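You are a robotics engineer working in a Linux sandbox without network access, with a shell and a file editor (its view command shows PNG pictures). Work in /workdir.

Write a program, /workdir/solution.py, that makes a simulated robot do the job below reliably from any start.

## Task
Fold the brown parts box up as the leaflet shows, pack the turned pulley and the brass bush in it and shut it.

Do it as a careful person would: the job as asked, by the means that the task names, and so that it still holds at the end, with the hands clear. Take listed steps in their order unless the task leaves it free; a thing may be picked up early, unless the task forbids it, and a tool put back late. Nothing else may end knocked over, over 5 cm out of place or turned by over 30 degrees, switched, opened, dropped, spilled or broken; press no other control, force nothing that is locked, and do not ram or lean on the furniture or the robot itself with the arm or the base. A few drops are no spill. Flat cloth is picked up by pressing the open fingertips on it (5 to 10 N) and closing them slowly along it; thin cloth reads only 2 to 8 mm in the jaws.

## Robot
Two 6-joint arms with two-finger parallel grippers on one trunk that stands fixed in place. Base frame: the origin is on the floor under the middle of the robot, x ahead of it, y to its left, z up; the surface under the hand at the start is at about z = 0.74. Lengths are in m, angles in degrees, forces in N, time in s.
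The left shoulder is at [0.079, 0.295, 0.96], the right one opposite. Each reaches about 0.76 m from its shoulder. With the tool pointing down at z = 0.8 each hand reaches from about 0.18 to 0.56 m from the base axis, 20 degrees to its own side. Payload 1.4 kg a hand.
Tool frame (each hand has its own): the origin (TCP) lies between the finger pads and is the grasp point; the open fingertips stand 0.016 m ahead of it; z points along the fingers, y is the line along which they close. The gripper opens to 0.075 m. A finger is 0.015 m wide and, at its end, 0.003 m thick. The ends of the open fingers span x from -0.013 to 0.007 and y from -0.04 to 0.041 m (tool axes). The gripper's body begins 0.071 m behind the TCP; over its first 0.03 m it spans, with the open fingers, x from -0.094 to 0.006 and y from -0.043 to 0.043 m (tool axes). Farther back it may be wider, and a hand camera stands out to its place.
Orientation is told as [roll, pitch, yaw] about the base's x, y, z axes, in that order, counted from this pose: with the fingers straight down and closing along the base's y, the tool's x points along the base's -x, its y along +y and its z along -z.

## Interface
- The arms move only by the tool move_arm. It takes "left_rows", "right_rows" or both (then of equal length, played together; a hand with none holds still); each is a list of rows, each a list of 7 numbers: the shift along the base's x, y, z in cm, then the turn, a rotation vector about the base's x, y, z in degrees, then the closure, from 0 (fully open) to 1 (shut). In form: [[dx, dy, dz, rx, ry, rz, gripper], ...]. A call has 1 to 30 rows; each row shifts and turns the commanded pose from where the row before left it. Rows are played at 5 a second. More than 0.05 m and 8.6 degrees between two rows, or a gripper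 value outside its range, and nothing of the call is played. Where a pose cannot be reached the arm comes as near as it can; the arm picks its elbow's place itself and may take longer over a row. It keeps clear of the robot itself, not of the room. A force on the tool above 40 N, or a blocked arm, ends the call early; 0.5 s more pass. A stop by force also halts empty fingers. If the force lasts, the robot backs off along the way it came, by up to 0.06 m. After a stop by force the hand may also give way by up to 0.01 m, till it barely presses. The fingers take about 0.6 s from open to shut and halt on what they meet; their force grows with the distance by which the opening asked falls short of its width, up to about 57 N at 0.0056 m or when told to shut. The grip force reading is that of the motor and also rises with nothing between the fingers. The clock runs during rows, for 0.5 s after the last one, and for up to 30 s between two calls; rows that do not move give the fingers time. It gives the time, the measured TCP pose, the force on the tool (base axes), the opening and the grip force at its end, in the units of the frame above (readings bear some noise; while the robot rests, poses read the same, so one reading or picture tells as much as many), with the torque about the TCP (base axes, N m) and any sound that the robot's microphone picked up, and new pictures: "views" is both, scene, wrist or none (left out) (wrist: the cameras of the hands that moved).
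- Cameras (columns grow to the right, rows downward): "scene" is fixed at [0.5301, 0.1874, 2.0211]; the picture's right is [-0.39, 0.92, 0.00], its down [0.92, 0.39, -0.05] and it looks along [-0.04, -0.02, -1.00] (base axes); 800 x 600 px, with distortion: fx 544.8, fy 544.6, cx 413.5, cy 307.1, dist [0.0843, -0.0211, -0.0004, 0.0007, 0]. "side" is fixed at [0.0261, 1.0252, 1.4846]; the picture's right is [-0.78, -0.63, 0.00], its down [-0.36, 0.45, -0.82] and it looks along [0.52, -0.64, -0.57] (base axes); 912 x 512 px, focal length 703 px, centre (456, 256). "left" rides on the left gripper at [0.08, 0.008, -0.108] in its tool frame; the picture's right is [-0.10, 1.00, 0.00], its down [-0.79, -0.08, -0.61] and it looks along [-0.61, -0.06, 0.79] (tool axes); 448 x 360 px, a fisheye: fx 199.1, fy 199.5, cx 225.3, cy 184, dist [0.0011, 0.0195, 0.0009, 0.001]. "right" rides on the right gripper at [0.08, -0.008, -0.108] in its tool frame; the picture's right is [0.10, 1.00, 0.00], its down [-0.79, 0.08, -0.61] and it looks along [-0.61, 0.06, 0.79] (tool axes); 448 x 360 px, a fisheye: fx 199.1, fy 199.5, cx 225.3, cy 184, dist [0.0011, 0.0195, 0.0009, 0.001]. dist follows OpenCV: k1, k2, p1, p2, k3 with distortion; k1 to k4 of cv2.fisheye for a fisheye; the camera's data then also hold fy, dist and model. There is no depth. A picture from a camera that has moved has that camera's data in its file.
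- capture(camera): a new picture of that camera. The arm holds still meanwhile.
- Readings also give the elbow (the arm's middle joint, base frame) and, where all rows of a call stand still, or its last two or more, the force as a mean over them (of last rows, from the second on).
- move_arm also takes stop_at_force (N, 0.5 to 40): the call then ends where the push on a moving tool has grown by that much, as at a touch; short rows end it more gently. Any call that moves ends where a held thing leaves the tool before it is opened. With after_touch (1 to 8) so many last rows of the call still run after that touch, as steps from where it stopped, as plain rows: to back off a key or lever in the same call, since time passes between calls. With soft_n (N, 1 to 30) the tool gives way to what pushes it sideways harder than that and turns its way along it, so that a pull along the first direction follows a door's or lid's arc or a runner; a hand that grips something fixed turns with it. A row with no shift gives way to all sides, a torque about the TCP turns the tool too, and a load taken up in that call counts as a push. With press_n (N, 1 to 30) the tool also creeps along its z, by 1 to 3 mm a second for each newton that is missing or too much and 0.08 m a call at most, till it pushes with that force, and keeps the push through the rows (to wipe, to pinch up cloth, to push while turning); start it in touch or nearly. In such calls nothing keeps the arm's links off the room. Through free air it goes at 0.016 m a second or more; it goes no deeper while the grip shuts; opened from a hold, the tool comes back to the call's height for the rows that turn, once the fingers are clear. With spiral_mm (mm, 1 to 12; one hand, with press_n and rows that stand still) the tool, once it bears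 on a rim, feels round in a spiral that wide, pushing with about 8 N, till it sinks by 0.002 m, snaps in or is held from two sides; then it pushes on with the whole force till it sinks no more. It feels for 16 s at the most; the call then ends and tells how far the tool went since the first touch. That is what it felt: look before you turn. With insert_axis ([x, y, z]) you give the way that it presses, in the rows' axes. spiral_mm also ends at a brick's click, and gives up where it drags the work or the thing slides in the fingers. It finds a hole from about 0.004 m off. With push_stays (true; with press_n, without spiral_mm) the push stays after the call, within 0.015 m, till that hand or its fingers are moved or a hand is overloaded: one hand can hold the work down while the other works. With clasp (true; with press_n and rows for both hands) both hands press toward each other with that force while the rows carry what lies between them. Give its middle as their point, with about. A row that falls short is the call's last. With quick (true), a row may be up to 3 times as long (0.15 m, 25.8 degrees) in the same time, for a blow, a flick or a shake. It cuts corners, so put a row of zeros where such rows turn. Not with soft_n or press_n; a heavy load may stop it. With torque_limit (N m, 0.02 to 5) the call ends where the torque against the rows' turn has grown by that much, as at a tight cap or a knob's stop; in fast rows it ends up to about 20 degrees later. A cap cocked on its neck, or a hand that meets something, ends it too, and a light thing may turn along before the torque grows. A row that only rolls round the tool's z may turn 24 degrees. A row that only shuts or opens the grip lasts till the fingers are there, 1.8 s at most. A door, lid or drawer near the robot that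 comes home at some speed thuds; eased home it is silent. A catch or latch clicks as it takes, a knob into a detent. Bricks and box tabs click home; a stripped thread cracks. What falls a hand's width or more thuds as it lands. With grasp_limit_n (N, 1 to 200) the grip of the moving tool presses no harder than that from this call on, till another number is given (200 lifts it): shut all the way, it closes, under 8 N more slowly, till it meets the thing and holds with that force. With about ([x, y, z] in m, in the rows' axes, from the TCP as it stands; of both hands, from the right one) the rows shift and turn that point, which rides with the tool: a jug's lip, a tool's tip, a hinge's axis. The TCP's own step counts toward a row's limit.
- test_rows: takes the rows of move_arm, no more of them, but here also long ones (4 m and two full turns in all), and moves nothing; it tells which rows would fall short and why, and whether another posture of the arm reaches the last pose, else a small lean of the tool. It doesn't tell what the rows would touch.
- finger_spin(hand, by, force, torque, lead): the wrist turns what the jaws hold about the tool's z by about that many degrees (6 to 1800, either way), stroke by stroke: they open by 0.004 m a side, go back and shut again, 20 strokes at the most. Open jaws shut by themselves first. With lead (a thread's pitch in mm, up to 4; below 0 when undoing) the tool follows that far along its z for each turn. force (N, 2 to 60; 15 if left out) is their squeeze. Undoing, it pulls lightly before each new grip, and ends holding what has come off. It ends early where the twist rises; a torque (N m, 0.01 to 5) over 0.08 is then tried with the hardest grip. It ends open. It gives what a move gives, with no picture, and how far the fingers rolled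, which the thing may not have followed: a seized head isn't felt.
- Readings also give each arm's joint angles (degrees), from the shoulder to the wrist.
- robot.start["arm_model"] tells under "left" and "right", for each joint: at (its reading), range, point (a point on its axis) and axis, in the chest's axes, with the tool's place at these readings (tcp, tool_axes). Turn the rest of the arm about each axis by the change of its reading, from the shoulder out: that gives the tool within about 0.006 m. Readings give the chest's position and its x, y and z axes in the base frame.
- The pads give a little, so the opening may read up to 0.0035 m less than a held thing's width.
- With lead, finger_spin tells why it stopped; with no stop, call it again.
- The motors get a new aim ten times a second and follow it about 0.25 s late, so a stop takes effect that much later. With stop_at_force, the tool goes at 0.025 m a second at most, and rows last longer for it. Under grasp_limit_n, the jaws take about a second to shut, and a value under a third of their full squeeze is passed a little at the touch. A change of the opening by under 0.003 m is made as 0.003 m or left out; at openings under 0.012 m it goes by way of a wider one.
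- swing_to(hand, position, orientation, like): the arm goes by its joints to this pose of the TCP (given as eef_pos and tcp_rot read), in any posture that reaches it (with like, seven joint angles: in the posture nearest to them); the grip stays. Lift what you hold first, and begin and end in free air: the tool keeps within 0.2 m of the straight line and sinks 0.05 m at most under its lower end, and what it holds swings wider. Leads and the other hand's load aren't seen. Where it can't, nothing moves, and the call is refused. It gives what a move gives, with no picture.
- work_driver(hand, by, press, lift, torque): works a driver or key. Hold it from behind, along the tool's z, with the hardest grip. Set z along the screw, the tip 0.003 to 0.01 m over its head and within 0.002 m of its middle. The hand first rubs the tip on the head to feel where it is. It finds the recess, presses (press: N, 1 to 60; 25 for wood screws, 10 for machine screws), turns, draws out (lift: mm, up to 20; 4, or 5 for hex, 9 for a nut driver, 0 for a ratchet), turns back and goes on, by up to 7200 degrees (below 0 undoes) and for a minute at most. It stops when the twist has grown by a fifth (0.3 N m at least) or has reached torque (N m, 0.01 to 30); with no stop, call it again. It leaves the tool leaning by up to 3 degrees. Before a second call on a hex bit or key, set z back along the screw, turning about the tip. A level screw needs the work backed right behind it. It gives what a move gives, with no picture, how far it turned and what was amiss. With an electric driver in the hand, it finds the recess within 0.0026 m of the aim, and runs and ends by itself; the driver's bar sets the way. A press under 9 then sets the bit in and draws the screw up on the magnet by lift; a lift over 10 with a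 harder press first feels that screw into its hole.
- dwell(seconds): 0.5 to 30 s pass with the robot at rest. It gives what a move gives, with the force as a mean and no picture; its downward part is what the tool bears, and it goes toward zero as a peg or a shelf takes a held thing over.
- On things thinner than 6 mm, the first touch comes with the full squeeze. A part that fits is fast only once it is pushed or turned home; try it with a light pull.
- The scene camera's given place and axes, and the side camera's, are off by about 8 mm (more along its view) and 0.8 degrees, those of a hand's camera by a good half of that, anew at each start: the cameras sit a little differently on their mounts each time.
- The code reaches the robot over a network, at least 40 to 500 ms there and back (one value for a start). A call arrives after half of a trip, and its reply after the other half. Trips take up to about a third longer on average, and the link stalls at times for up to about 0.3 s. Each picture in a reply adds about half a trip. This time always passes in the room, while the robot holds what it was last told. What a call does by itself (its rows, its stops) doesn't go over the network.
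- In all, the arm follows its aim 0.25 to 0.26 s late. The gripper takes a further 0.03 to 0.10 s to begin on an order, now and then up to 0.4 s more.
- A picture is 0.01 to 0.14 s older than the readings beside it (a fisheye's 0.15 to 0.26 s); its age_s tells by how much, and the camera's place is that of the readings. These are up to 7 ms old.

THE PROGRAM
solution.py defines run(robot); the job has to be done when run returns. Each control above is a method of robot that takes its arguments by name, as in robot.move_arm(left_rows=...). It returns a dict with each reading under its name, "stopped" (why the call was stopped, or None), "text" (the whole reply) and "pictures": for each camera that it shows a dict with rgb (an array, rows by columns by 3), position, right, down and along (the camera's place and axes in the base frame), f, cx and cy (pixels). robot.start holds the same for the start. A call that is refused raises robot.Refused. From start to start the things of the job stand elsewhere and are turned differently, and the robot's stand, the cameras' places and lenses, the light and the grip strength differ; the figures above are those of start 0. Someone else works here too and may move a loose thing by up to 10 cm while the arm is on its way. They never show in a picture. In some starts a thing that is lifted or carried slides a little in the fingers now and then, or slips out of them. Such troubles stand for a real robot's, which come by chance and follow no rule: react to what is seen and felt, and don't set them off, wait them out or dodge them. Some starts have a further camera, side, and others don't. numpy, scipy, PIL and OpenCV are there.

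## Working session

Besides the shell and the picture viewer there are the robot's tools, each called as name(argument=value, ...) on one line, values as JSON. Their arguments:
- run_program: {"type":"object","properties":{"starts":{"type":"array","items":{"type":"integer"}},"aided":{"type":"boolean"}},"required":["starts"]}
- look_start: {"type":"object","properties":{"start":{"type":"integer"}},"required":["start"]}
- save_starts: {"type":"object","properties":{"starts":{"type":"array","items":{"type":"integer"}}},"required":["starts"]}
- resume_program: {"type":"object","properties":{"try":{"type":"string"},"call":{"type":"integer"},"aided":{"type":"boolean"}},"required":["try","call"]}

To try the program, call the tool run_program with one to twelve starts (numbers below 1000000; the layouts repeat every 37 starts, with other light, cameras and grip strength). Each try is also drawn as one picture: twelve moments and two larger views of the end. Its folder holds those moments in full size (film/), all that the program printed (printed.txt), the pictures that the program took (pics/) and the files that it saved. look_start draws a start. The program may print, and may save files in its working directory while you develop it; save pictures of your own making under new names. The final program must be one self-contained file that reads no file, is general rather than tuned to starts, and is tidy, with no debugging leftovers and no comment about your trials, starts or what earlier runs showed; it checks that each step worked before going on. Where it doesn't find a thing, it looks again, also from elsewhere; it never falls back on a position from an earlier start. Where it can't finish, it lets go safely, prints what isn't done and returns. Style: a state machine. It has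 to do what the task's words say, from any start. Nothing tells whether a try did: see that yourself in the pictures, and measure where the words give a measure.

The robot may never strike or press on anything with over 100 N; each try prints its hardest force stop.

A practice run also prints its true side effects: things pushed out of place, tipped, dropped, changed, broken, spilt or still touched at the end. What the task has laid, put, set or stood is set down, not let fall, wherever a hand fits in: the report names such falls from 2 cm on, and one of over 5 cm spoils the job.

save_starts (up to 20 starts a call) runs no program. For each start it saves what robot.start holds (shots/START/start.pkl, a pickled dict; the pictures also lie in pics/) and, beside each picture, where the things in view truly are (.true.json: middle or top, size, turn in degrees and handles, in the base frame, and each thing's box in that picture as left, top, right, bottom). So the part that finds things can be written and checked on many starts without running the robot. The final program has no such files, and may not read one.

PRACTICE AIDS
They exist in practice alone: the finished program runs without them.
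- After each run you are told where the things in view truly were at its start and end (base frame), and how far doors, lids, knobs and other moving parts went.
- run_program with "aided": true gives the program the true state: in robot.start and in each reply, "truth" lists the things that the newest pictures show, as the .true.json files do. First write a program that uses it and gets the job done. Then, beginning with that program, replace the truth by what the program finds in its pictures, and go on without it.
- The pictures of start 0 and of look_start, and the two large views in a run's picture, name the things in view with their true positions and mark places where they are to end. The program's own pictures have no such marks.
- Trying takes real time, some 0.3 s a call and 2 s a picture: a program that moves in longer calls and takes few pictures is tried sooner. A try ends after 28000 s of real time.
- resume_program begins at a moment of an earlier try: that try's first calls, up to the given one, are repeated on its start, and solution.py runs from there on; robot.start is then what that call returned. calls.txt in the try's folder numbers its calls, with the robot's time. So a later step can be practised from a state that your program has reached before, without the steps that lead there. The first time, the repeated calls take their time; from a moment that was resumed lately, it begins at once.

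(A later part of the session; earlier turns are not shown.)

run_program(starts=[4112,4108,4111,4113,4116,4120,4122,4140])

```text
start 4112: the program ran to its end; ended at 1436 s after 576 calls; force stops 0; side effects: none; picture: runs/149_start4112/film.png
truly, at the start (base frame, m): brown parts box middle [0.424, 0.133, 0.741], turned -138.0 degrees; turned pulley middle [0.353, -0.094, 0.748], turned -40.0 degrees; brown parts box inside top [0.425, 0.132, 0.743], turned -138.0 degrees; brass bush middle [0.314, -0.29, 0.749], turned -77.0 degrees; brown parts box right side middle [0.334, 0.053, 0.741], turned to -0.0 degrees (shut 90.0, open 0.0); brown parts box right front ear middle [0.276, 0.118, 0.741], turned to -0.0 degrees (shut 90.0, open 0.0); brown parts box front wall middle [0.363, 0.201, 0.741], turned to -0.0 degrees (shut 90.0, open 0.0); brown parts box right back ear middle [0.392, -0.013, 0.741], turned to 0.0 degrees (shut 90.0, open 0.0); brown parts box wall top middle [0.342, 0.225, 0.741], turned to -0.0 degrees (shut 90.0, open 0.0); brown parts box inner wall middle [0.321, 0.249, 0.741], turned to -0.0 degrees (shut 90.0, open 0.0); brown parts box right lid wing middle [0.463, -0.072, 0.741], turned to 0.0 degrees (shut 90.0, open 0.0); brown parts box back wall middle [0.484, 0.065, 0.741], turned to -0.0 degrees (shut 90.0, open 0.0); brown parts box left side middle [0.514, 0.214, 0.741], turned to -0.0 degrees (shut 90.0, open 0.0); brown parts box left front ear middle [0.455, 0.279, 0.741], turned to -0.0 degrees (shut 90.0, open 0.0); brown parts box lid middle [0.541, 0.002, 0.741], turned to -0.0 degrees (shut 90.0, open 0.0); brown parts box left back ear middle [0.572, 0.148, 0.741], turned to 0.0 degrees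 (shut 90.0, open 0.0)
truly, at the end (base frame, m): brown parts box middle [0.35, -0.075, 0.741], turned 8.0 degrees; turned pulley middle [0.312, -0.08, 0.751], turned -67.0 degrees; brown parts box inside top [0.35, -0.073, 0.743], turned 8.0 degrees; brown parts box left front ear middle [0.297, -0.141, 0.771], turned to 89.6 degrees (shut 90.0, open 0.0); brown parts box wall top middle [0.358, -0.133, 0.8], turned to 81.2 degrees (shut 90.0, open 0.0); brown parts box front wall middle [0.359, -0.136, 0.771], turned to 89.6 degrees (shut 90.0, open 0.0); brown parts box inner wall middle [0.358, -0.129, 0.772], turned to 98.1 degrees (shut 90.0, open 0.0); brown parts box lid flap middle [0.357, -0.124, 0.776], turned to 88.1 degrees (shut 90.0, open 0.0); brown parts box left side middle [0.259, -0.088, 0.771], turned to 89.9 degrees (shut 90.0, open 0.0); brown parts box left lid wing middle [0.264, -0.083, 0.779], turned to 91.2 degrees (shut 90.0, open 0.0); brown parts box lid middle [0.349, -0.068, 0.8], turned to 91.7 degrees (shut 90.0, open 0.0); brown parts box right front ear middle [0.42, -0.124, 0.771], turned to 89.6 degrees (shut 90.0, open 0.0); brown parts box back wall middle [0.341, -0.013, 0.771], turned to 87.8 degrees (shut 90.0, open 0.0); brown parts box left back ear middle [0.28, -0.026, 0.771], turned to 89.5 degrees (shut 90.0, open 0.0); brown parts box right back ear middle [0.403, -0.008, 0.771], turned to 89.5 degrees (shut 90.0, open 0.0); brown parts box right lid wing middle [0.435, -0.058, 0.779], turned to 91.5 degrees (shut 90.0, open 0.0)
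truly, parts that move: brown parts box right side turns from 90 (shut) to 0 (open) degrees: -0 at the start, -0 to 147.7 on the way, 89.8 at the end; brown parts box right front ear turns from 90 (shut) to 0 (open) degrees: -0 at the start, -31 to 139.5 on the way, 89.6 at the end; brown parts box front wall turns from 90 (shut) to 0 (open) degrees: -0 at the start, -0.1 to 90.5 on the way, 89.6 at the end; brown parts box right back ear turns from 90 (shut) to 0 (open) degrees: 0 at the start, -30.9 to 148 on the way, 89.5 at the end; brown parts box wall top turns from 90 (shut) to 0 (open) degrees: -0 at the start, -0.1 to 97.5 on the way, 81.2 at the end; brown parts box inner wall turns from 90 (shut) to 0 (open) degrees: -0 at the start, -0 to 110 on the way, 98.1 at the end; brown parts box right lid wing turns from 90 (shut) to 0 (open) degrees: 0 at the start, 0 to 156.4 on the way, 91.5 at the end; brown parts box back wall turns from 90 (shut) to 0 (open) degrees: -0 at the start, -1.6 to 90.4 on the way, 87.8 at the end
wings_and_flap: the right hand cannot reach [ 428. -223.  116.]
The box is folded, packed and shut.

start 4108: the program ran to its end; ended at 1403 s after 561 calls; force stops 0; side effects: none; picture: runs/149_start4108/film.png
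truly, at the start (base frame, m): brown parts box middle [0.42, 0.079, 0.741], turned -121.0 degrees; turned pulley middle [0.302, -0.2, 0.748], turned 146.0 degrees; brown parts box inside top [0.421, 0.078, 0.743], turned -121.0 degrees; brass bush middle [0.331, -0.103, 0.749], turned 164.0 degrees; brown parts box right back ear middle [0.431, -0.069, 0.741], turned to 0.0 degrees (shut 90.0, open 0.0); brown parts box right lid wing middle [0.516, -0.106, 0.741], turned to 0.0 degrees (shut 90.0, open 0.0); brown parts box right side middle [0.356, -0.024, 0.741], turned to -0.0 degrees (shut 90.0, open 0.0); leaflet middle [0.646, 0.473, 0.873], turned -85.0 degrees; brown parts box right front ear middle [0.282, 0.022, 0.741], turned to -0.0 degrees (shut 90.0, open 0.0); brown parts box back wall middle [0.497, 0.032, 0.741], turned to -0.0 degrees (shut 90.0, open 0.0); brown parts box lid middle [0.57, -0.013, 0.741], turned to -0.0 degrees (shut 90.0, open 0.0); brown parts box left front ear middle [0.408, 0.228, 0.741], turned to -0.0 degrees (shut 90.0, open 0.0); brown parts box lid flap middle [0.639, -0.055, 0.741], turned to -0.0 degrees (shut 90.0, open 0.0); brown parts box front wall middle [0.342, 0.127, 0.741], turned to -0.0 degrees (shut 90.0, open 0.0); brown parts box inner wall middle [0.287, 0.16, 0.741], turned to -0.0 degrees (shut 90.0, open 0.0); brown parts box left side middle [0.483, 0.182, 0.741], turned to -0.0 degrees (shut 90.0, open 0.0)
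truly, at the end (base frame, m): brown parts box middle [0.35, -0.061, 0.741], turned 1.0 degrees; turned pulley middle [0.315, -0.058, 0.751], turned 126.0 degrees; brown parts box inside top [0.35, -0.059, 0.743], turned 1.0 degrees; brass bush middle [0.378, -0.058, 0.752], turned 105.0 degrees; brown parts box left front ear middle [0.289, -0.12, 0.77], turned to 89.6 degrees (shut 90.0, open 0.0); brown parts box wall top middle [0.351, -0.119, 0.8], turned to 80.7 degrees (shut 90.0, open 0.0); brown parts box front wall middle [0.351, -0.122, 0.771], turned to 89.6 degrees (shut 90.0, open 0.0); brown parts box inner wall middle [0.351, -0.115, 0.772], turned to 98.5 degrees (shut 90.0, open 0.0); brown parts box lid flap middle [0.351, -0.111, 0.777], turned to 88.3 degrees (shut 90.0, open 0.0); brown parts box left side middle [0.259, -0.062, 0.771], turned to 90.2 degrees (shut 90.0, open 0.0); brown parts box left lid wing middle [0.264, -0.057, 0.779], turned to 91.1 degrees (shut 90.0, open 0.0); brown parts box right front ear middle [0.413, -0.118, 0.771], turned to 89.6 degrees (shut 90.0, open 0.0); brown parts box left back ear middle [0.288, -0.003, 0.77], turned to 89.5 degrees (shut 90.0, open 0.0); brown parts box back wall middle [0.35, 0.002, 0.771], turned to 87.8 degrees (shut 90.0, open 0.0); brown parts box lid middle [0.35, -0.053, 0.8], turned to 91.4 degrees (shut 90.0, open 0.0); brown parts box right back ear middle [0.412, -0.001, 0.771], turned to 89.5 degrees (shut 90.0, open 0.0)
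truly, parts that move: brown parts box right back ear turns from 90 (shut) to 0 (open) degrees: 0 at the start, -34.9 to 147.2 on the way, 89.5 at the end; brown parts box right lid wing turns from 90 (shut) to 0 (open) degrees: 0 at the start, -0.7 to 157 on the way, 91.8 at the end; brown parts box right side turns from 90 (shut) to 0 (open) degrees: -0 at the start, -0 to 148.7 on the way, 89.7 at the end; brown parts box right front ear turns from 90 (shut) to 0 (open) degrees: -0 at the start, -34.9 to 140.1 on the way, 89.6 at the end; brown parts box back wall turns from 90 (shut) to 0 (open) degrees: -0 at the start, -1.1 to 90.4 on the way, 87.8 at the end; brown parts box lid turns from 90 (shut) to 0 (open) degrees: -0 at the start, -0.6 to 91.4 on the way, 91.4 at the end; brown parts box left front ear turns from 90 (shut) to 0 (open) degrees: -0 at the start, -32 to 139.6 on the way, 89.6 at the end; brown parts box lid flap turns from 90 (shut) to 0 (open) degrees: -0 at the start, -23 to 108.1 on the way, 88.3 at the end
The box is folded, packed and shut.

start 4111: the program ran to its end; ended at 1280 s after 553 calls; force stops 0; side effects: none; picture: runs/149_start4111/film.png
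truly, at the start (base frame, m): brown parts box middle [0.409, 0.167, 0.741], turned -130.0 degrees; turned pulley middle [0.367, -0.119, 0.748], turned -57.0 degrees; brown parts box inside top [0.41, 0.166, 0.743], turned -130.0 degrees; brass bush middle [0.269, -0.033, 0.749], turned -6.0 degrees; brown parts box right back ear middle [0.399, 0.018, 0.741], turned to 0.0 degrees (shut 90.0, open 0.0); brown parts box right side middle [0.332, 0.074, 0.741], turned to -0.0 degrees (shut 90.0, open 0.0); brown parts box right lid wing middle [0.478, -0.03, 0.741], turned to 0.0 degrees (shut 90.0, open 0.0); brown parts box right front ear middle [0.265, 0.13, 0.741], turned to -0.0 degrees (shut 90.0, open 0.0); brown parts box wall top middle [0.314, 0.246, 0.741], turned to -0.0 degrees (shut 90.0, open 0.0); brown parts box front wall middle [0.339, 0.225, 0.741], turned to -0.0 degrees (shut 90.0, open 0.0); brown parts box inner wall middle [0.29, 0.266, 0.741], turned to -0.0 degrees (shut 90.0, open 0.0); brown parts box back wall middle [0.479, 0.109, 0.741], turned to -0.0 degrees (shut 90.0, open 0.0); brown parts box left front ear middle [0.419, 0.316, 0.741], turned to -0.0 degrees (shut 90.0, open 0.0); brown parts box lid middle [0.545, 0.054, 0.741], turned to -0.0 degrees (shut 90.0, open 0.0); brown parts box left side middle [0.486, 0.26, 0.741], turned to -0.0 degrees (shut 90.0, open 0.0); brown parts box lid flap middle [0.607, 0.003, 0.741], turned to -0.0 degrees (shut 90.0, open 0.0)
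truly, at the end (base frame, m): brown parts box middle [0.369, -0.056, 0.741], turned 1.0 degrees; turned pulley middle [0.331, -0.056, 0.751], turned -88.0 degrees; brown parts box inside top [0.369, -0.055, 0.743], turned 1.0 degrees; brass bush middle [0.393, -0.054, 0.752], turned -60.0 degrees; brown parts box left front ear middle [0.308, -0.115, 0.771], turned to 89.6 degrees (shut 90.0, open 0.0); brown parts box wall top middle [0.37, -0.115, 0.8], turned to 87.2 degrees (shut 90.0, open 0.0); brown parts box front wall middle [0.37, -0.118, 0.771], turned to 89.5 degrees (shut 90.0, open 0.0); brown parts box inner wall middle [0.37, -0.111, 0.771], turned to 92.1 degrees (shut 90.0, open 0.0); brown parts box lid flap middle [0.37, -0.106, 0.775], turned to 87.5 degrees (shut 90.0, open 0.0); brown parts box left side middle [0.278, -0.057, 0.771], turned to 89.9 degrees (shut 90.0, open 0.0); brown parts box left lid wing middle [0.283, -0.053, 0.778], turned to 91.1 degrees (shut 90.0, open 0.0); brown parts box right front ear middle [0.432, -0.114, 0.771], turned to 89.6 degrees (shut 90.0, open 0.0); brown parts box left back ear middle [0.307, 0.002, 0.771], turned to 89.5 degrees (shut 90.0, open 0.0); brown parts box lid middle [0.369, -0.049, 0.799], turned to 92.3 degrees (shut 90.0, open 0.0); brown parts box back wall middle [0.369, 0.007, 0.771], turned to 87.8 degrees (shut 90.0, open 0.0); brown parts box right back ear middle [0.431, 0.003, 0.771], turned to 89.5 degrees (shut 90.0, open 0.0)
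truly, parts that move: brown parts box right back ear turns from 90 (shut) to 0 (open) degrees: 0 at the start, -27.9 to 147.2 on the way, 89.5 at the end; brown parts box right side turns from 90 (shut) to 0 (open) degrees: -0 at the start, -0 to 146.9 on the way, 89.5 at the end; brown parts box right lid wing turns from 90 (shut) to 0 (open) degrees: 0 at the start, 0 to 156.4 on the way, 91.3 at the end; brown parts box right front ear turns from 90 (shut) to 0 (open) degrees: -0 at the start, -27.9 to 139.9 on the way, 89.6 at the end; brown parts box wall top turns from 90 (shut) to 0 (open) degrees: -0 at the start, -0 to 97.3 on the way, 87.2 at the end; brown parts box front wall turns from 90 (shut) to 0 (open) degrees: -0 at the start, -0.1 to 90.5 on the way, 89.5 at the end; brown parts box inner wall turns from 90 (shut) to 0 (open) degrees: -0 at the start, -0 to 108.5 on the way, 92.1 at the end; brown parts box back wall turns from 90 (shut) to 0 (open) degrees: -0 at the start, -1 to 90.4 on the way, 87.8 at the end
The box is folded, packed and shut.

start 4113: the program ran to its end; ended at 1430 s after 586 calls; force stops 0; side effects: none; picture: runs/149_start4113/film.png
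truly, at the start (base frame, m): brown parts box middle [0.427, 0.02, 0.741], turned -116.0 degrees; turned pulley middle [0.374, -0.161, 0.748], turned -159.0 degrees; brown parts box inside top [0.428, 0.019, 0.743], turned -116.0 degrees; brass bush middle [0.284, -0.16, 0.749], turned -81.0 degrees; brown parts box inner wall middle [0.287, 0.089, 0.741], turned to -0.0 degrees (shut 90.0, open 0.0); brown parts box wall top middle [0.316, 0.074, 0.741], turned to -0.0 degrees (shut 90.0, open 0.0); brown parts box front wall middle [0.345, 0.06, 0.741], turned to -0.0 degrees (shut 90.0, open 0.0); brown parts box right front ear middle [0.295, -0.049, 0.741], turned to -0.0 degrees (shut 90.0, open 0.0); brown parts box right side middle [0.374, -0.088, 0.741], turned to -0.0 degrees (shut 90.0, open 0.0); brown parts box left front ear middle [0.401, 0.167, 0.741], turned to -0.0 degrees (shut 90.0, open 0.0); brown parts box right back ear middle [0.452, -0.127, 0.741], turned to 0.0 degrees (shut 90.0, open 0.0); brown parts box left side middle [0.48, 0.129, 0.741], turned to -0.0 degrees (shut 90.0, open 0.0); brown parts box right lid wing middle [0.54, -0.155, 0.741], turned to 0.0 degrees (shut 90.0, open 0.0); brown parts box back wall middle [0.508, -0.02, 0.741], turned to -0.0 degrees (shut 90.0, open 0.0); brown parts box left back ear middle [0.558, 0.09, 0.741], turned to 0.0 degrees (shut 90.0, open 0.0); brown parts box lid middle [0.585, -0.057, 0.741], turned to -0.0 degrees (shut 90.0, open 0.0)
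truly, at the end (base frame, m): brown parts box middle [0.363, -0.059, 0.741], turned 1.0 degrees; turned pulley middle [0.323, -0.059, 0.751], turned 133.0 degrees; brown parts box inside top [0.363, -0.057, 0.743], turned 1.0 degrees; brass bush middle [0.384, -0.058, 0.752], turned -106.0 degrees; brown parts box left front ear middle [0.302, -0.118, 0.77], turned to 89.6 degrees (shut 90.0, open 0.0); brown parts box wall top middle [0.364, -0.117, 0.8], turned to 81.0 degrees (shut 90.0, open 0.0); brown parts box front wall middle [0.364, -0.121, 0.771], turned to 89.6 degrees (shut 90.0, open 0.0); brown parts box inner wall middle [0.364, -0.113, 0.772], turned to 98.2 degrees (shut 90.0, open 0.0); brown parts box lid flap middle [0.364, -0.109, 0.775], turned to 87.8 degrees (shut 90.0, open 0.0); brown parts box left side middle [0.272, -0.06, 0.771], turned to 90.1 degrees (shut 90.0, open 0.0); brown parts box left lid wing middle [0.276, -0.055, 0.779], turned to 90.9 degrees (shut 90.0, open 0.0); brown parts box right front ear middle [0.426, -0.117, 0.771], turned to 89.6 degrees (shut 90.0, open 0.0); brown parts box left back ear middle [0.3, -0.001, 0.77], turned to 89.5 degrees (shut 90.0, open 0.0); brown parts box lid middle [0.363, -0.052, 0.8], turned to 92.0 degrees (shut 90.0, open 0.0); brown parts box back wall middle [0.362, 0.004, 0.771], turned to 87.8 degrees (shut 90.0, open 0.0); brown parts box right back ear middle [0.425, 0.0, 0.771], turned to 89.5 degrees (shut 90.0, open 0.0)
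truly, parts that move: brown parts box inner wall turns from 90 (shut) to 0 (open) degrees: -0 at the start, -0 to 109.8 on the way, 98.2 at the end; brown parts box wall top turns from 90 (shut) to 0 (open) degrees: -0 at the start, -0 to 97.6 on the way, 81 at the end; brown parts box front wall turns from 90 (shut) to 0 (open) degrees: -0 at the start, -0.1 to 90.9 on the way, 89.6 at the end; brown parts box right front ear turns from 90 (shut) to 0 (open) degrees: -0 at the start, -28.7 to 139.8 on the way, 89.6 at the end; brown parts box right side turns from 90 (shut) to 0 (open) degrees: -0 at the start, -0 to 147.2 on the way, 89.6 at the end; brown parts box left front ear turns from 90 (shut) to 0 (open) degrees: -0 at the start, -32.4 to 140 on the way, 89.6 at the end; brown parts box right back ear turns from 90 (shut) to 0 (open) degrees: 0 at the start, -28.6 to 147.6 on the way, 89.5 at the end; brown parts box left side turns from 90 (shut) to 0 (open) degrees: -0 at the start, -0 to 148.1 on the way, 90.1 at the end
pack: the part slipped out of the fingers
The box is folded, packed and shut.

start 4116: the program ran to its end; ended at 1289 s after 564 calls; force stops 0; side effects: none; picture: runs/149_start4116/film.png
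truly, at the start (base frame, m): brown parts box middle [0.305, 0.063, 0.741], turned -118.0 degrees; turned pulley middle [0.337, -0.215, 0.748], turned 130.0 degrees; brown parts box inside top [0.307, 0.062, 0.743], turned -118.0 degrees; brass bush middle [0.198, -0.162, 0.749], turned 167.0 degrees; brown parts box front wall middle [0.225, 0.105, 0.741], turned to -0.0 degrees (shut 90.0, open 0.0); brown parts box wall top middle [0.197, 0.12, 0.741], turned to -0.0 degrees (shut 90.0, open 0.0); brown parts box right lid wing middle [0.413, -0.116, 0.741], turned to 0.0 degrees (shut 90.0, open 0.0); brown parts box inner wall middle [0.168, 0.135, 0.741], turned to -0.0 degrees (shut 90.0, open 0.0); brown parts box right front ear middle [0.172, -0.003, 0.741], turned to -0.0 degrees (shut 90.0, open 0.0); brown parts box left front ear middle [0.284, 0.21, 0.741], turned to -0.0 degrees (shut 90.0, open 0.0); brown parts box right back ear middle [0.327, -0.085, 0.741], turned to 0.0 degrees (shut 90.0, open 0.0); brown parts box right side middle [0.249, -0.044, 0.741], turned to -0.0 degrees (shut 90.0, open 0.0); brown parts box left side middle [0.362, 0.169, 0.741], turned to -0.0 degrees (shut 90.0, open 0.0); brown parts box back wall middle [0.386, 0.02, 0.741], turned to -0.0 degrees (shut 90.0, open 0.0); brown parts box left back ear middle [0.439, 0.128, 0.741], turned to 0.0 degrees (shut 90.0, open 0.0); brown parts box lid middle [0.461, -0.02, 0.741], turned to -0.0 degrees (shut 90.0, open 0.0)
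truly, at the end (base frame, m): brown parts box middle [0.356, -0.061, 0.741], turned 0.0 degrees; turned pulley middle [0.318, -0.06, 0.751], turned 112.0 degrees; brown parts box inside top [0.356, -0.059, 0.743], turned 0.0 degrees; brass bush middle [0.377, -0.062, 0.752], turned 132.0 degrees; brown parts box left front ear middle [0.293, -0.119, 0.771], turned to 89.6 degrees (shut 90.0, open 0.0); brown parts box wall top middle [0.355, -0.119, 0.8], turned to 88.4 degrees (shut 90.0, open 0.0); brown parts box front wall middle [0.355, -0.122, 0.771], turned to 89.5 degrees (shut 90.0, open 0.0); brown parts box inner wall middle [0.355, -0.115, 0.771], turned to 90.9 degrees (shut 90.0, open 0.0); brown parts box lid flap middle [0.355, -0.111, 0.775], turned to 87.5 degrees (shut 90.0, open 0.0); brown parts box right front ear middle [0.418, -0.119, 0.771], turned to 89.6 degrees (shut 90.0, open 0.0); brown parts box left side middle [0.264, -0.06, 0.771], turned to 89.8 degrees (shut 90.0, open 0.0); brown parts box left lid wing middle [0.269, -0.056, 0.778], turned to 90.5 degrees (shut 90.0, open 0.0); brown parts box left back ear middle [0.294, -0.002, 0.771], turned to 89.5 degrees (shut 90.0, open 0.0); brown parts box back wall middle [0.356, 0.002, 0.771], turned to 87.8 degrees (shut 90.0, open 0.0); brown parts box lid middle [0.356, -0.053, 0.799], turned to 92.3 degrees (shut 90.0, open 0.0); brown parts box right back ear middle [0.418, -0.002, 0.771], turned to 89.5 degrees (shut 90.0, open 0.0)
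truly, parts that move: brown parts box front wall turns from 90 (shut) to 0 (open) degrees: -0 at the start, -0.7 to 90.5 on the way, 89.5 at the end; brown parts box wall top turns from 90 (shut) to 0 (open) degrees: -0 at the start, -0 to 97.4 on the way, 88.4 at the end; brown parts box right lid wing turns from 90 (shut) to 0 (open) degrees: 0 at the start, -0.3 to 156.1 on the way, 91.3 at the end; brown parts box inner wall turns from 90 (shut) to 0 (open) degrees: -0 at the start, -0 to 103.7 on the way, 90.9 at the end; brown parts box right front ear turns from 90 (shut) to 0 (open) degrees: -0 at the start, -29.7 to 139.8 on the way, 89.6 at the end; brown parts box left front ear turns from 90 (shut) to 0 (open) degrees: -0 at the start, -30.9 to 139.6 on the way, 89.6 at the end; brown parts box right back ear turns from 90 (shut) to 0 (open) degrees: 0 at the start, -29.7 to 147.8 on the way, 89.5 at the end; brown parts box right side turns from 90 (shut) to 0 (open) degrees: -0 at the start, -0 to 147.5 on the way, 89.8 at the end
The box is folded, packed and shut.

start 4120: the program ran to its end; ended at 1356 s after 562 calls; force stops 0; side effects: none; picture: runs/149_start4120/film.png
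truly, at the start (base frame, m): brown parts box middle [0.301, 0.071, 0.741], turned -72.0 degrees; turned pulley middle [0.217, -0.124, 0.748], turned -10.0 degrees; brown parts box inside top [0.302, 0.072, 0.743], turned -72.0 degrees; brass bush middle [0.335, -0.186, 0.749], turned -178.0 degrees; brown parts box back wall middle [0.387, 0.1, 0.741], turned to -0.0 degrees (shut 90.0, open 0.0); brown parts box left side middle [0.263, 0.186, 0.741], turned to -0.0 degrees (shut 90.0, open 0.0); brown parts box front wall middle [0.214, 0.043, 0.741], turned to -0.0 degrees (shut 90.0, open 0.0); brown parts box left back ear middle [0.346, 0.213, 0.741], turned to 0.0 degrees (shut 90.0, open 0.0); brown parts box right side middle [0.338, -0.043, 0.741], turned to -0.0 degrees (shut 90.0, open 0.0); brown parts box right back ear middle [0.422, -0.016, 0.741], turned to 0.0 degrees (shut 90.0, open 0.0); brown parts box lid middle [0.468, 0.127, 0.741], turned to -0.0 degrees (shut 90.0, open 0.0); brown parts box wall top middle [0.184, 0.033, 0.741], turned to -0.0 degrees (shut 90.0, open 0.0); brown parts box left front ear middle [0.18, 0.159, 0.741], turned to -0.0 degrees (shut 90.0, open 0.0); brown parts box right front ear middle [0.255, -0.07, 0.741], turned to -0.0 degrees (shut 90.0, open 0.0); brown parts box left lid wing middle [0.437, 0.23, 0.741], turned to 0.0 degrees (shut 90.0, open 0.0); brown parts box inner wall middle [0.153, 0.023, 0.741], turned to -0.0 degrees (shut 90.0, open 0.0)
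truly, at the end (base frame, m): brown parts box middle [0.357, -0.067, 0.741], turned 0.0 degrees; turned pulley middle [0.32, -0.069, 0.751], turned -74.0 degrees; brown parts box inside top [0.357, -0.065, 0.743], turned 0.0 degrees; brass bush middle [0.383, -0.065, 0.752], turned 164.0 degrees; brown parts box left front ear middle [0.294, -0.125, 0.77], turned to 89.6 degrees (shut 90.0, open 0.0); brown parts box wall top middle [0.356, -0.125, 0.8], turned to 81.4 degrees (shut 90.0, open 0.0); brown parts box front wall middle [0.356, -0.129, 0.771], turned to 89.6 degrees (shut 90.0, open 0.0); brown parts box inner wall middle [0.356, -0.122, 0.772], turned to 97.8 degrees (shut 90.0, open 0.0); brown parts box lid flap middle [0.356, -0.117, 0.776], turned to 88.1 degrees (shut 90.0, open 0.0); brown parts box left side middle [0.265, -0.066, 0.771], turned to 90.1 degrees (shut 90.0, open 0.0); brown parts box left lid wing middle [0.27, -0.062, 0.779], turned to 90.5 degrees (shut 90.0, open 0.0); brown parts box right front ear middle [0.419, -0.126, 0.771], turned to 89.6 degrees (shut 90.0, open 0.0); brown parts box lid middle [0.357, -0.06, 0.8], turned to 91.7 degrees (shut 90.0, open 0.0); brown parts box left back ear middle [0.295, -0.008, 0.77], turned to 89.5 degrees (shut 90.0, open 0.0); brown parts box back wall middle [0.357, -0.004, 0.771], turned to 87.8 degrees (shut 90.0, open 0.0); brown parts box right back ear middle [0.419, -0.009, 0.771], turned to 89.5 degrees (shut 90.0, open 0.0)
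truly, parts that move: brown parts box back wall turns from 90 (shut) to 0 (open) degrees: -0 at the start, -1.5 to 90.4 on the way, 87.8 at the end; brown parts box left side turns from 90 (shut) to 0 (open) degrees: -0 at the start, -0 to 149.2 on the way, 90.1 at the end; brown parts box front wall turns from 90 (shut) to 0 (open) degrees: -0 at the start, -0.4 to 90.4 on the way, 89.6 at the end; brown parts box left back ear turns from 90 (shut) to 0 (open) degrees: 0 at the start, -36.9 to 148.5 on the way, 89.5 at the end; brown parts box right side turns from 90 (shut) to 0 (open) degrees: -0 at the start, -0 to 148.1 on the way, 89.5 at the end; brown parts box right back ear turns from 90 (shut) to 0 (open) degrees: 0 at the start, -32.7 to 147.5 on the way, 89.5 at the end; brown parts box lid turns from 90 (shut) to 0 (open) degrees: -0 at the start, -0.6 to 91.7 on the way, 91.7 at the end; brown parts box wall top turns from 90 (shut) to 0 (open) degrees: -0 at the start, -0 to 97.5 on the way, 81.4 at the end
The box is folded, packed and shut.

start 4122: the program ran to its end; ended at 1591 s after 615 calls; force stops 0; side effects: none; picture: runs/149_start4122/film.png
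truly, at the start (base frame, m): brown parts box middle [0.368, 0.219, 0.741], turned -152.0 degrees; turned pulley middle [0.362, -0.155, 0.748], turned 141.0 degrees; brown parts box inside top [0.369, 0.217, 0.743], turned -152.0 degrees; brass bush middle [0.475, -0.172, 0.749], turned -18.0 degrees; brown parts box back wall middle [0.41, 0.138, 0.741], turned to -0.0 degrees (shut 90.0, open 0.0); brown parts box right side middle [0.261, 0.163, 0.741], turned to -0.0 degrees (shut 90.0, open 0.0); brown parts box right back ear middle [0.302, 0.085, 0.741], turned to 0.0 degrees (shut 90.0, open 0.0); brown parts box front wall middle [0.326, 0.299, 0.741], turned to -0.0 degrees (shut 90.0, open 0.0); brown parts box right front ear middle [0.221, 0.24, 0.741], turned to -0.0 degrees (shut 90.0, open 0.0); brown parts box wall top middle [0.311, 0.328, 0.741], turned to -0.0 degrees (shut 90.0, open 0.0); brown parts box left side middle [0.475, 0.275, 0.741], turned to -0.0 degrees (shut 90.0, open 0.0); brown parts box lid middle [0.45, 0.063, 0.741], turned to -0.0 degrees (shut 90.0, open 0.0); brown parts box left back ear middle [0.515, 0.197, 0.741], turned to 0.0 degrees (shut 90.0, open 0.0); brown parts box right lid wing middle [0.356, 0.01, 0.741], turned to 0.0 degrees (shut 90.0, open 0.0); brown parts box inner wall middle [0.296, 0.356, 0.741], turned to -0.0 degrees (shut 90.0, open 0.0); brown parts box left front ear middle [0.434, 0.352, 0.741], turned to -0.0 degrees (shut 90.0, open 0.0)
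truly, at the end (base frame, m): brown parts box middle [0.356, -0.064, 0.741], turned -1.0 degrees; turned pulley middle [0.32, -0.057, 0.751], turned 115.0 degrees; brown parts box inside top [0.356, -0.062, 0.743], turned -1.0 degrees; brass bush middle [0.386, -0.062, 0.752], turned -37.0 degrees; brown parts box left front ear middle [0.292, -0.121, 0.771], turned to 89.6 degrees (shut 90.0, open 0.0); brown parts box wall top middle [0.354, -0.123, 0.8], turned to 85.0 degrees (shut 90.0, open 0.0); brown parts box front wall middle [0.354, -0.126, 0.771], turned to 89.5 degrees (shut 90.0, open 0.0); brown parts box inner wall middle [0.355, -0.119, 0.772], turned to 94.3 degrees (shut 90.0, open 0.0); brown parts box lid flap middle [0.355, -0.114, 0.775], turned to 87.5 degrees (shut 90.0, open 0.0); brown parts box right front ear middle [0.416, -0.124, 0.77], turned to 89.6 degrees (shut 90.0, open 0.0); brown parts box left side middle [0.264, -0.063, 0.771], turned to 89.5 degrees (shut 90.0, open 0.0); brown parts box left lid wing middle [0.269, -0.058, 0.779], turned to 91.7 degrees (shut 90.0, open 0.0); brown parts box left back ear middle [0.294, -0.005, 0.771], turned to 89.5 degrees (shut 90.0, open 0.0); brown parts box lid middle [0.356, -0.057, 0.799], turned to 92.3 degrees (shut 90.0, open 0.0); brown parts box back wall middle [0.357, -0.001, 0.771], turned to 87.8 degrees (shut 90.0, open 0.0); brown parts box right back ear middle [0.418, -0.007, 0.77], turned to 89.5 degrees (shut 90.0, open 0.0)
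truly, parts that move: brown parts box back wall turns from 90 (shut) to 0 (open) degrees: -0 at the start, -1 to 90.4 on the way, 87.8 at the end; brown parts box right side turns from 90 (shut) to 0 (open) degrees: -0 at the start, -0 to 148.1 on the way, 90.4 at the end; brown parts box right back ear turns from 90 (shut) to 0 (open) degrees: 0 at the start, -32.4 to 147.2 on the way, 89.5 at the end; brown parts box front wall turns from 90 (shut) to 0 (open) degrees: -0 at the start, -0.1 to 90.5 on the way, 89.5 at the end; brown parts box right front ear turns from 90 (shut) to 0 (open) degrees: -0 at the start, -32.5 to 139.8 on the way, 89.6 at the end; brown parts box wall top turns from 90 (shut) to 0 (open) degrees: -0 at the start, -0 to 97.2 on the way, 85 at the end; brown parts box left side turns from 90 (shut) to 0 (open) degrees: -0 at the start, -0 to 147.7 on the way, 89.5 at the end; brown parts box lid turns from 90 (shut) to 0 (open) degrees: -0 at the start, -0.2 to 92.3 on the way, 92.3 at the end
The box is folded, packed and shut.

start 4140: the program ran to its end; ended at 1311 s after 564 calls; force stops 0; side effects: none; picture: runs/149_start4140/film.png
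truly, at the start (base frame, m): brown parts box middle [0.395, 0.28, 0.741], turned -104.0 degrees; turned pulley middle [0.448, -0.018, 0.748], turned 142.0 degrees; brown parts box inside top [0.396, 0.279, 0.743], turned -104.0 degrees; brass bush middle [0.287, 0.01, 0.749], turned -122.0 degrees; brown parts box front wall middle [0.307, 0.302, 0.741], turned to -0.0 degrees (shut 90.0, open 0.0); brown parts box wall top middle [0.275, 0.31, 0.741], turned to -0.0 degrees (shut 90.0, open 0.0); brown parts box inner wall middle [0.244, 0.317, 0.741], turned to -0.0 degrees (shut 90.0, open 0.0); brown parts box left front ear middle [0.339, 0.418, 0.741], turned to -0.0 degrees (shut 90.0, open 0.0); brown parts box left side middle [0.424, 0.397, 0.741], turned to -0.0 degrees (shut 90.0, open 0.0); brown parts box right front ear middle [0.281, 0.184, 0.741], turned to -0.0 degrees (shut 90.0, open 0.0); brown parts box right side middle [0.366, 0.163, 0.741], turned to -0.0 degrees (shut 90.0, open 0.0); brown parts box back wall middle [0.483, 0.258, 0.741], turned to -0.0 degrees (shut 90.0, open 0.0); brown parts box left back ear middle [0.509, 0.375, 0.741], turned to 0.0 degrees (shut 90.0, open 0.0); brown parts box right back ear middle [0.451, 0.142, 0.741], turned to 0.0 degrees (shut 90.0, open 0.0); brown parts box lid middle [0.566, 0.237, 0.741], turned to -0.0 degrees (shut 90.0, open 0.0); brown parts box left lid wing middle [0.595, 0.341, 0.741], turned to 0.0 degrees (shut 90.0, open 0.0)
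truly, at the end (base frame, m): brown parts box middle [0.357, -0.057, 0.741], turned 1.0 degrees; turned pulley middle [0.321, -0.055, 0.751], turned 93.0 degrees; brown parts box inside top [0.357, -0.056, 0.743], turned 1.0 degrees; brass bush middle [0.378, -0.058, 0.752], turned -177.0 degrees; brown parts box left front ear middle [0.295, -0.117, 0.77], turned to 89.6 degrees (shut 90.0, open 0.0); brown parts box wall top middle [0.358, -0.116, 0.8], turned to 80.8 degrees (shut 90.0, open 0.0); brown parts box front wall middle [0.358, -0.119, 0.771], turned to 89.6 degrees (shut 90.0, open 0.0); brown parts box inner wall middle [0.357, -0.112, 0.772], turned to 98.4 degrees (shut 90.0, open 0.0); brown parts box lid flap middle [0.357, -0.108, 0.777], turned to 88.3 degrees (shut 90.0, open 0.0); brown parts box left side middle [0.265, -0.059, 0.771], turned to 90.0 degrees (shut 90.0, open 0.0); brown parts box left lid wing middle [0.27, -0.055, 0.779], turned to 91.3 degrees (shut 90.0, open 0.0); brown parts box right front ear middle [0.42, -0.115, 0.771], turned to 89.6 degrees (shut 90.0, open 0.0); brown parts box left back ear middle [0.294, 0.0, 0.77], turned to 89.5 degrees (shut 90.0, open 0.0); brown parts box lid middle [0.357, -0.05, 0.8], turned to 91.4 degrees (shut 90.0, open 0.0); brown parts box back wall middle [0.356, 0.005, 0.771], turned to 87.8 degrees (shut 90.0, open 0.0); brown parts box right lid wing middle [0.443, -0.052, 0.779], turned to 91.6 degrees (shut 90.0, open 0.0)
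truly, parts that move: brown parts box front wall turns from 90 (shut) to 0 (open) degrees: -0 at the start, -0.2 to 90.4 on the way, 89.6 at the end; brown parts box wall top turns from 90 (shut) to 0 (open) degrees: -0 at the start, -0 to 97.4 on the way, 80.8 at the end; brown parts box inner wall turns from 90 (shut) to 0 (open) degrees: -0 at the start, -0 to 108.7 on the way, 98.4 at the end; brown parts box left front ear turns from 90 (shut) to 0 (open) degrees: -0 at the start, -30.2 to 140 on the way, 89.6 at the end; brown parts box left side turns from 90 (shut) to 0 (open) degrees: -0 at the start, -0 to 147.6 on the way, 90 at the end; brown parts box right front ear turns from 90 (shut) to 0 (open) degrees: -0 at the start, -28.7 to 139.3 on the way, 89.6 at the end; brown parts box right side turns from 90 (shut) to 0 (open) degrees: -0 at the start, -0 to 147.2 on the way, 89.5 at the end; brown parts box back wall turns from 90 (shut) to 0 (open) degrees: -0 at the start, -1.3 to 90.4 on the way, 87.8 at the end
The box is folded, packed and shut.
```

```bash
cd /workdir; python3 - <<'EOF'
import cv2,glob,numpy as np,os
rows=[[],[]]
for s in (4112,4108,4111,4113,4116,4120,4122,4140):
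    L=[p for p in sorted(glob.glob(f'runs/149_start{s}/pics/*_left.png'))]
    for r,p in zip(rows,(L[-2],L[-1])):
        im=cv2.imread(p)[20:260,110:350].copy(); cv2.putText(im,str(s),(4,16),0,.55,(0,255,255),2); r.append(im)
cv2.imwrite('w/m3.png',np.vstack([np.hstack(r) for r in rows]))
EOF
cmp solution.py w/solution_149.py && echo same; grep -n "open(\|truth\|pickle\|imwrite\|import " solution.py; grep -n "print(" solution.py
```

```text
same
6:from collections import Counter, namedtuple
7:from contextlib import suppress
8:from copy import copy
9:from functools import partial
10:from itertools import product
12:import cv2
13:import numpy as np
14:from scipy import ndimage
15:from scipy.spatial import cKDTree
2307:    def reopen(self):
1887:                print(f'Stopped at the step "{state}": {self.undone}.')
1892:                print(f'{state}: {setback}')
1897:        print('The box is folded, packed and shut.')
```

View /workdir/w/m3.png

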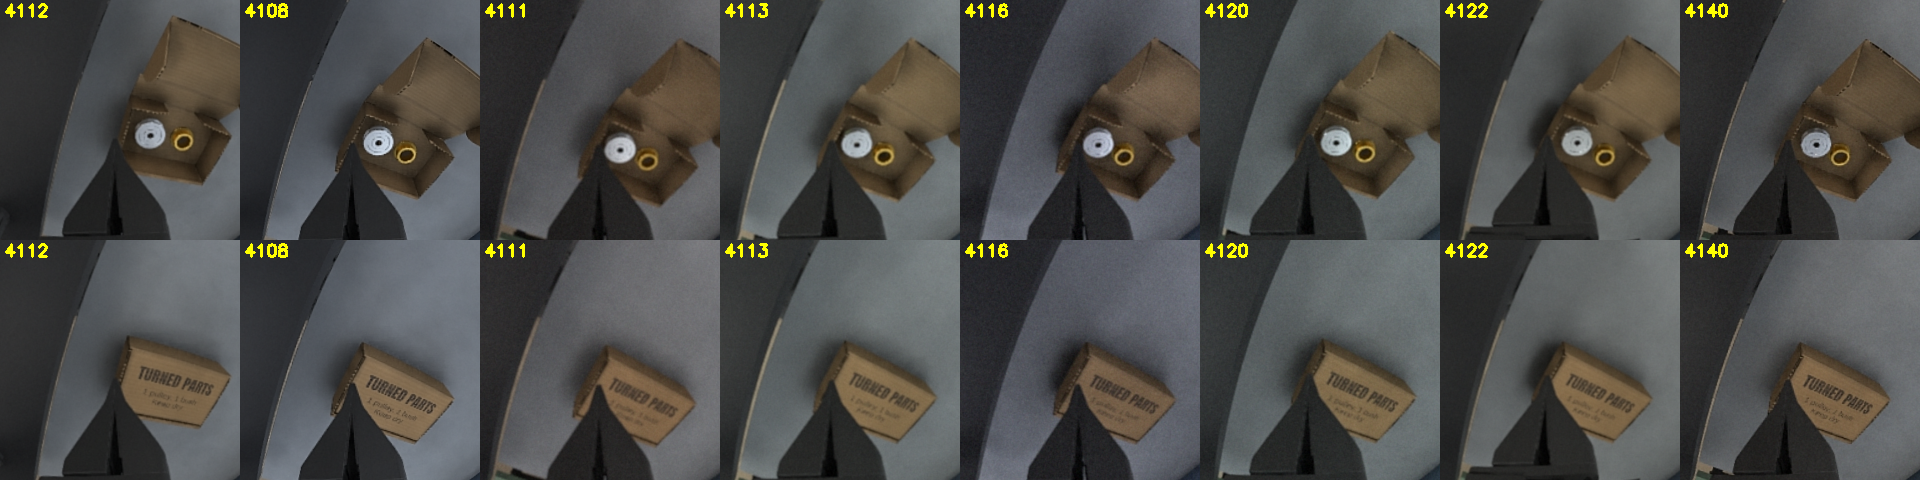

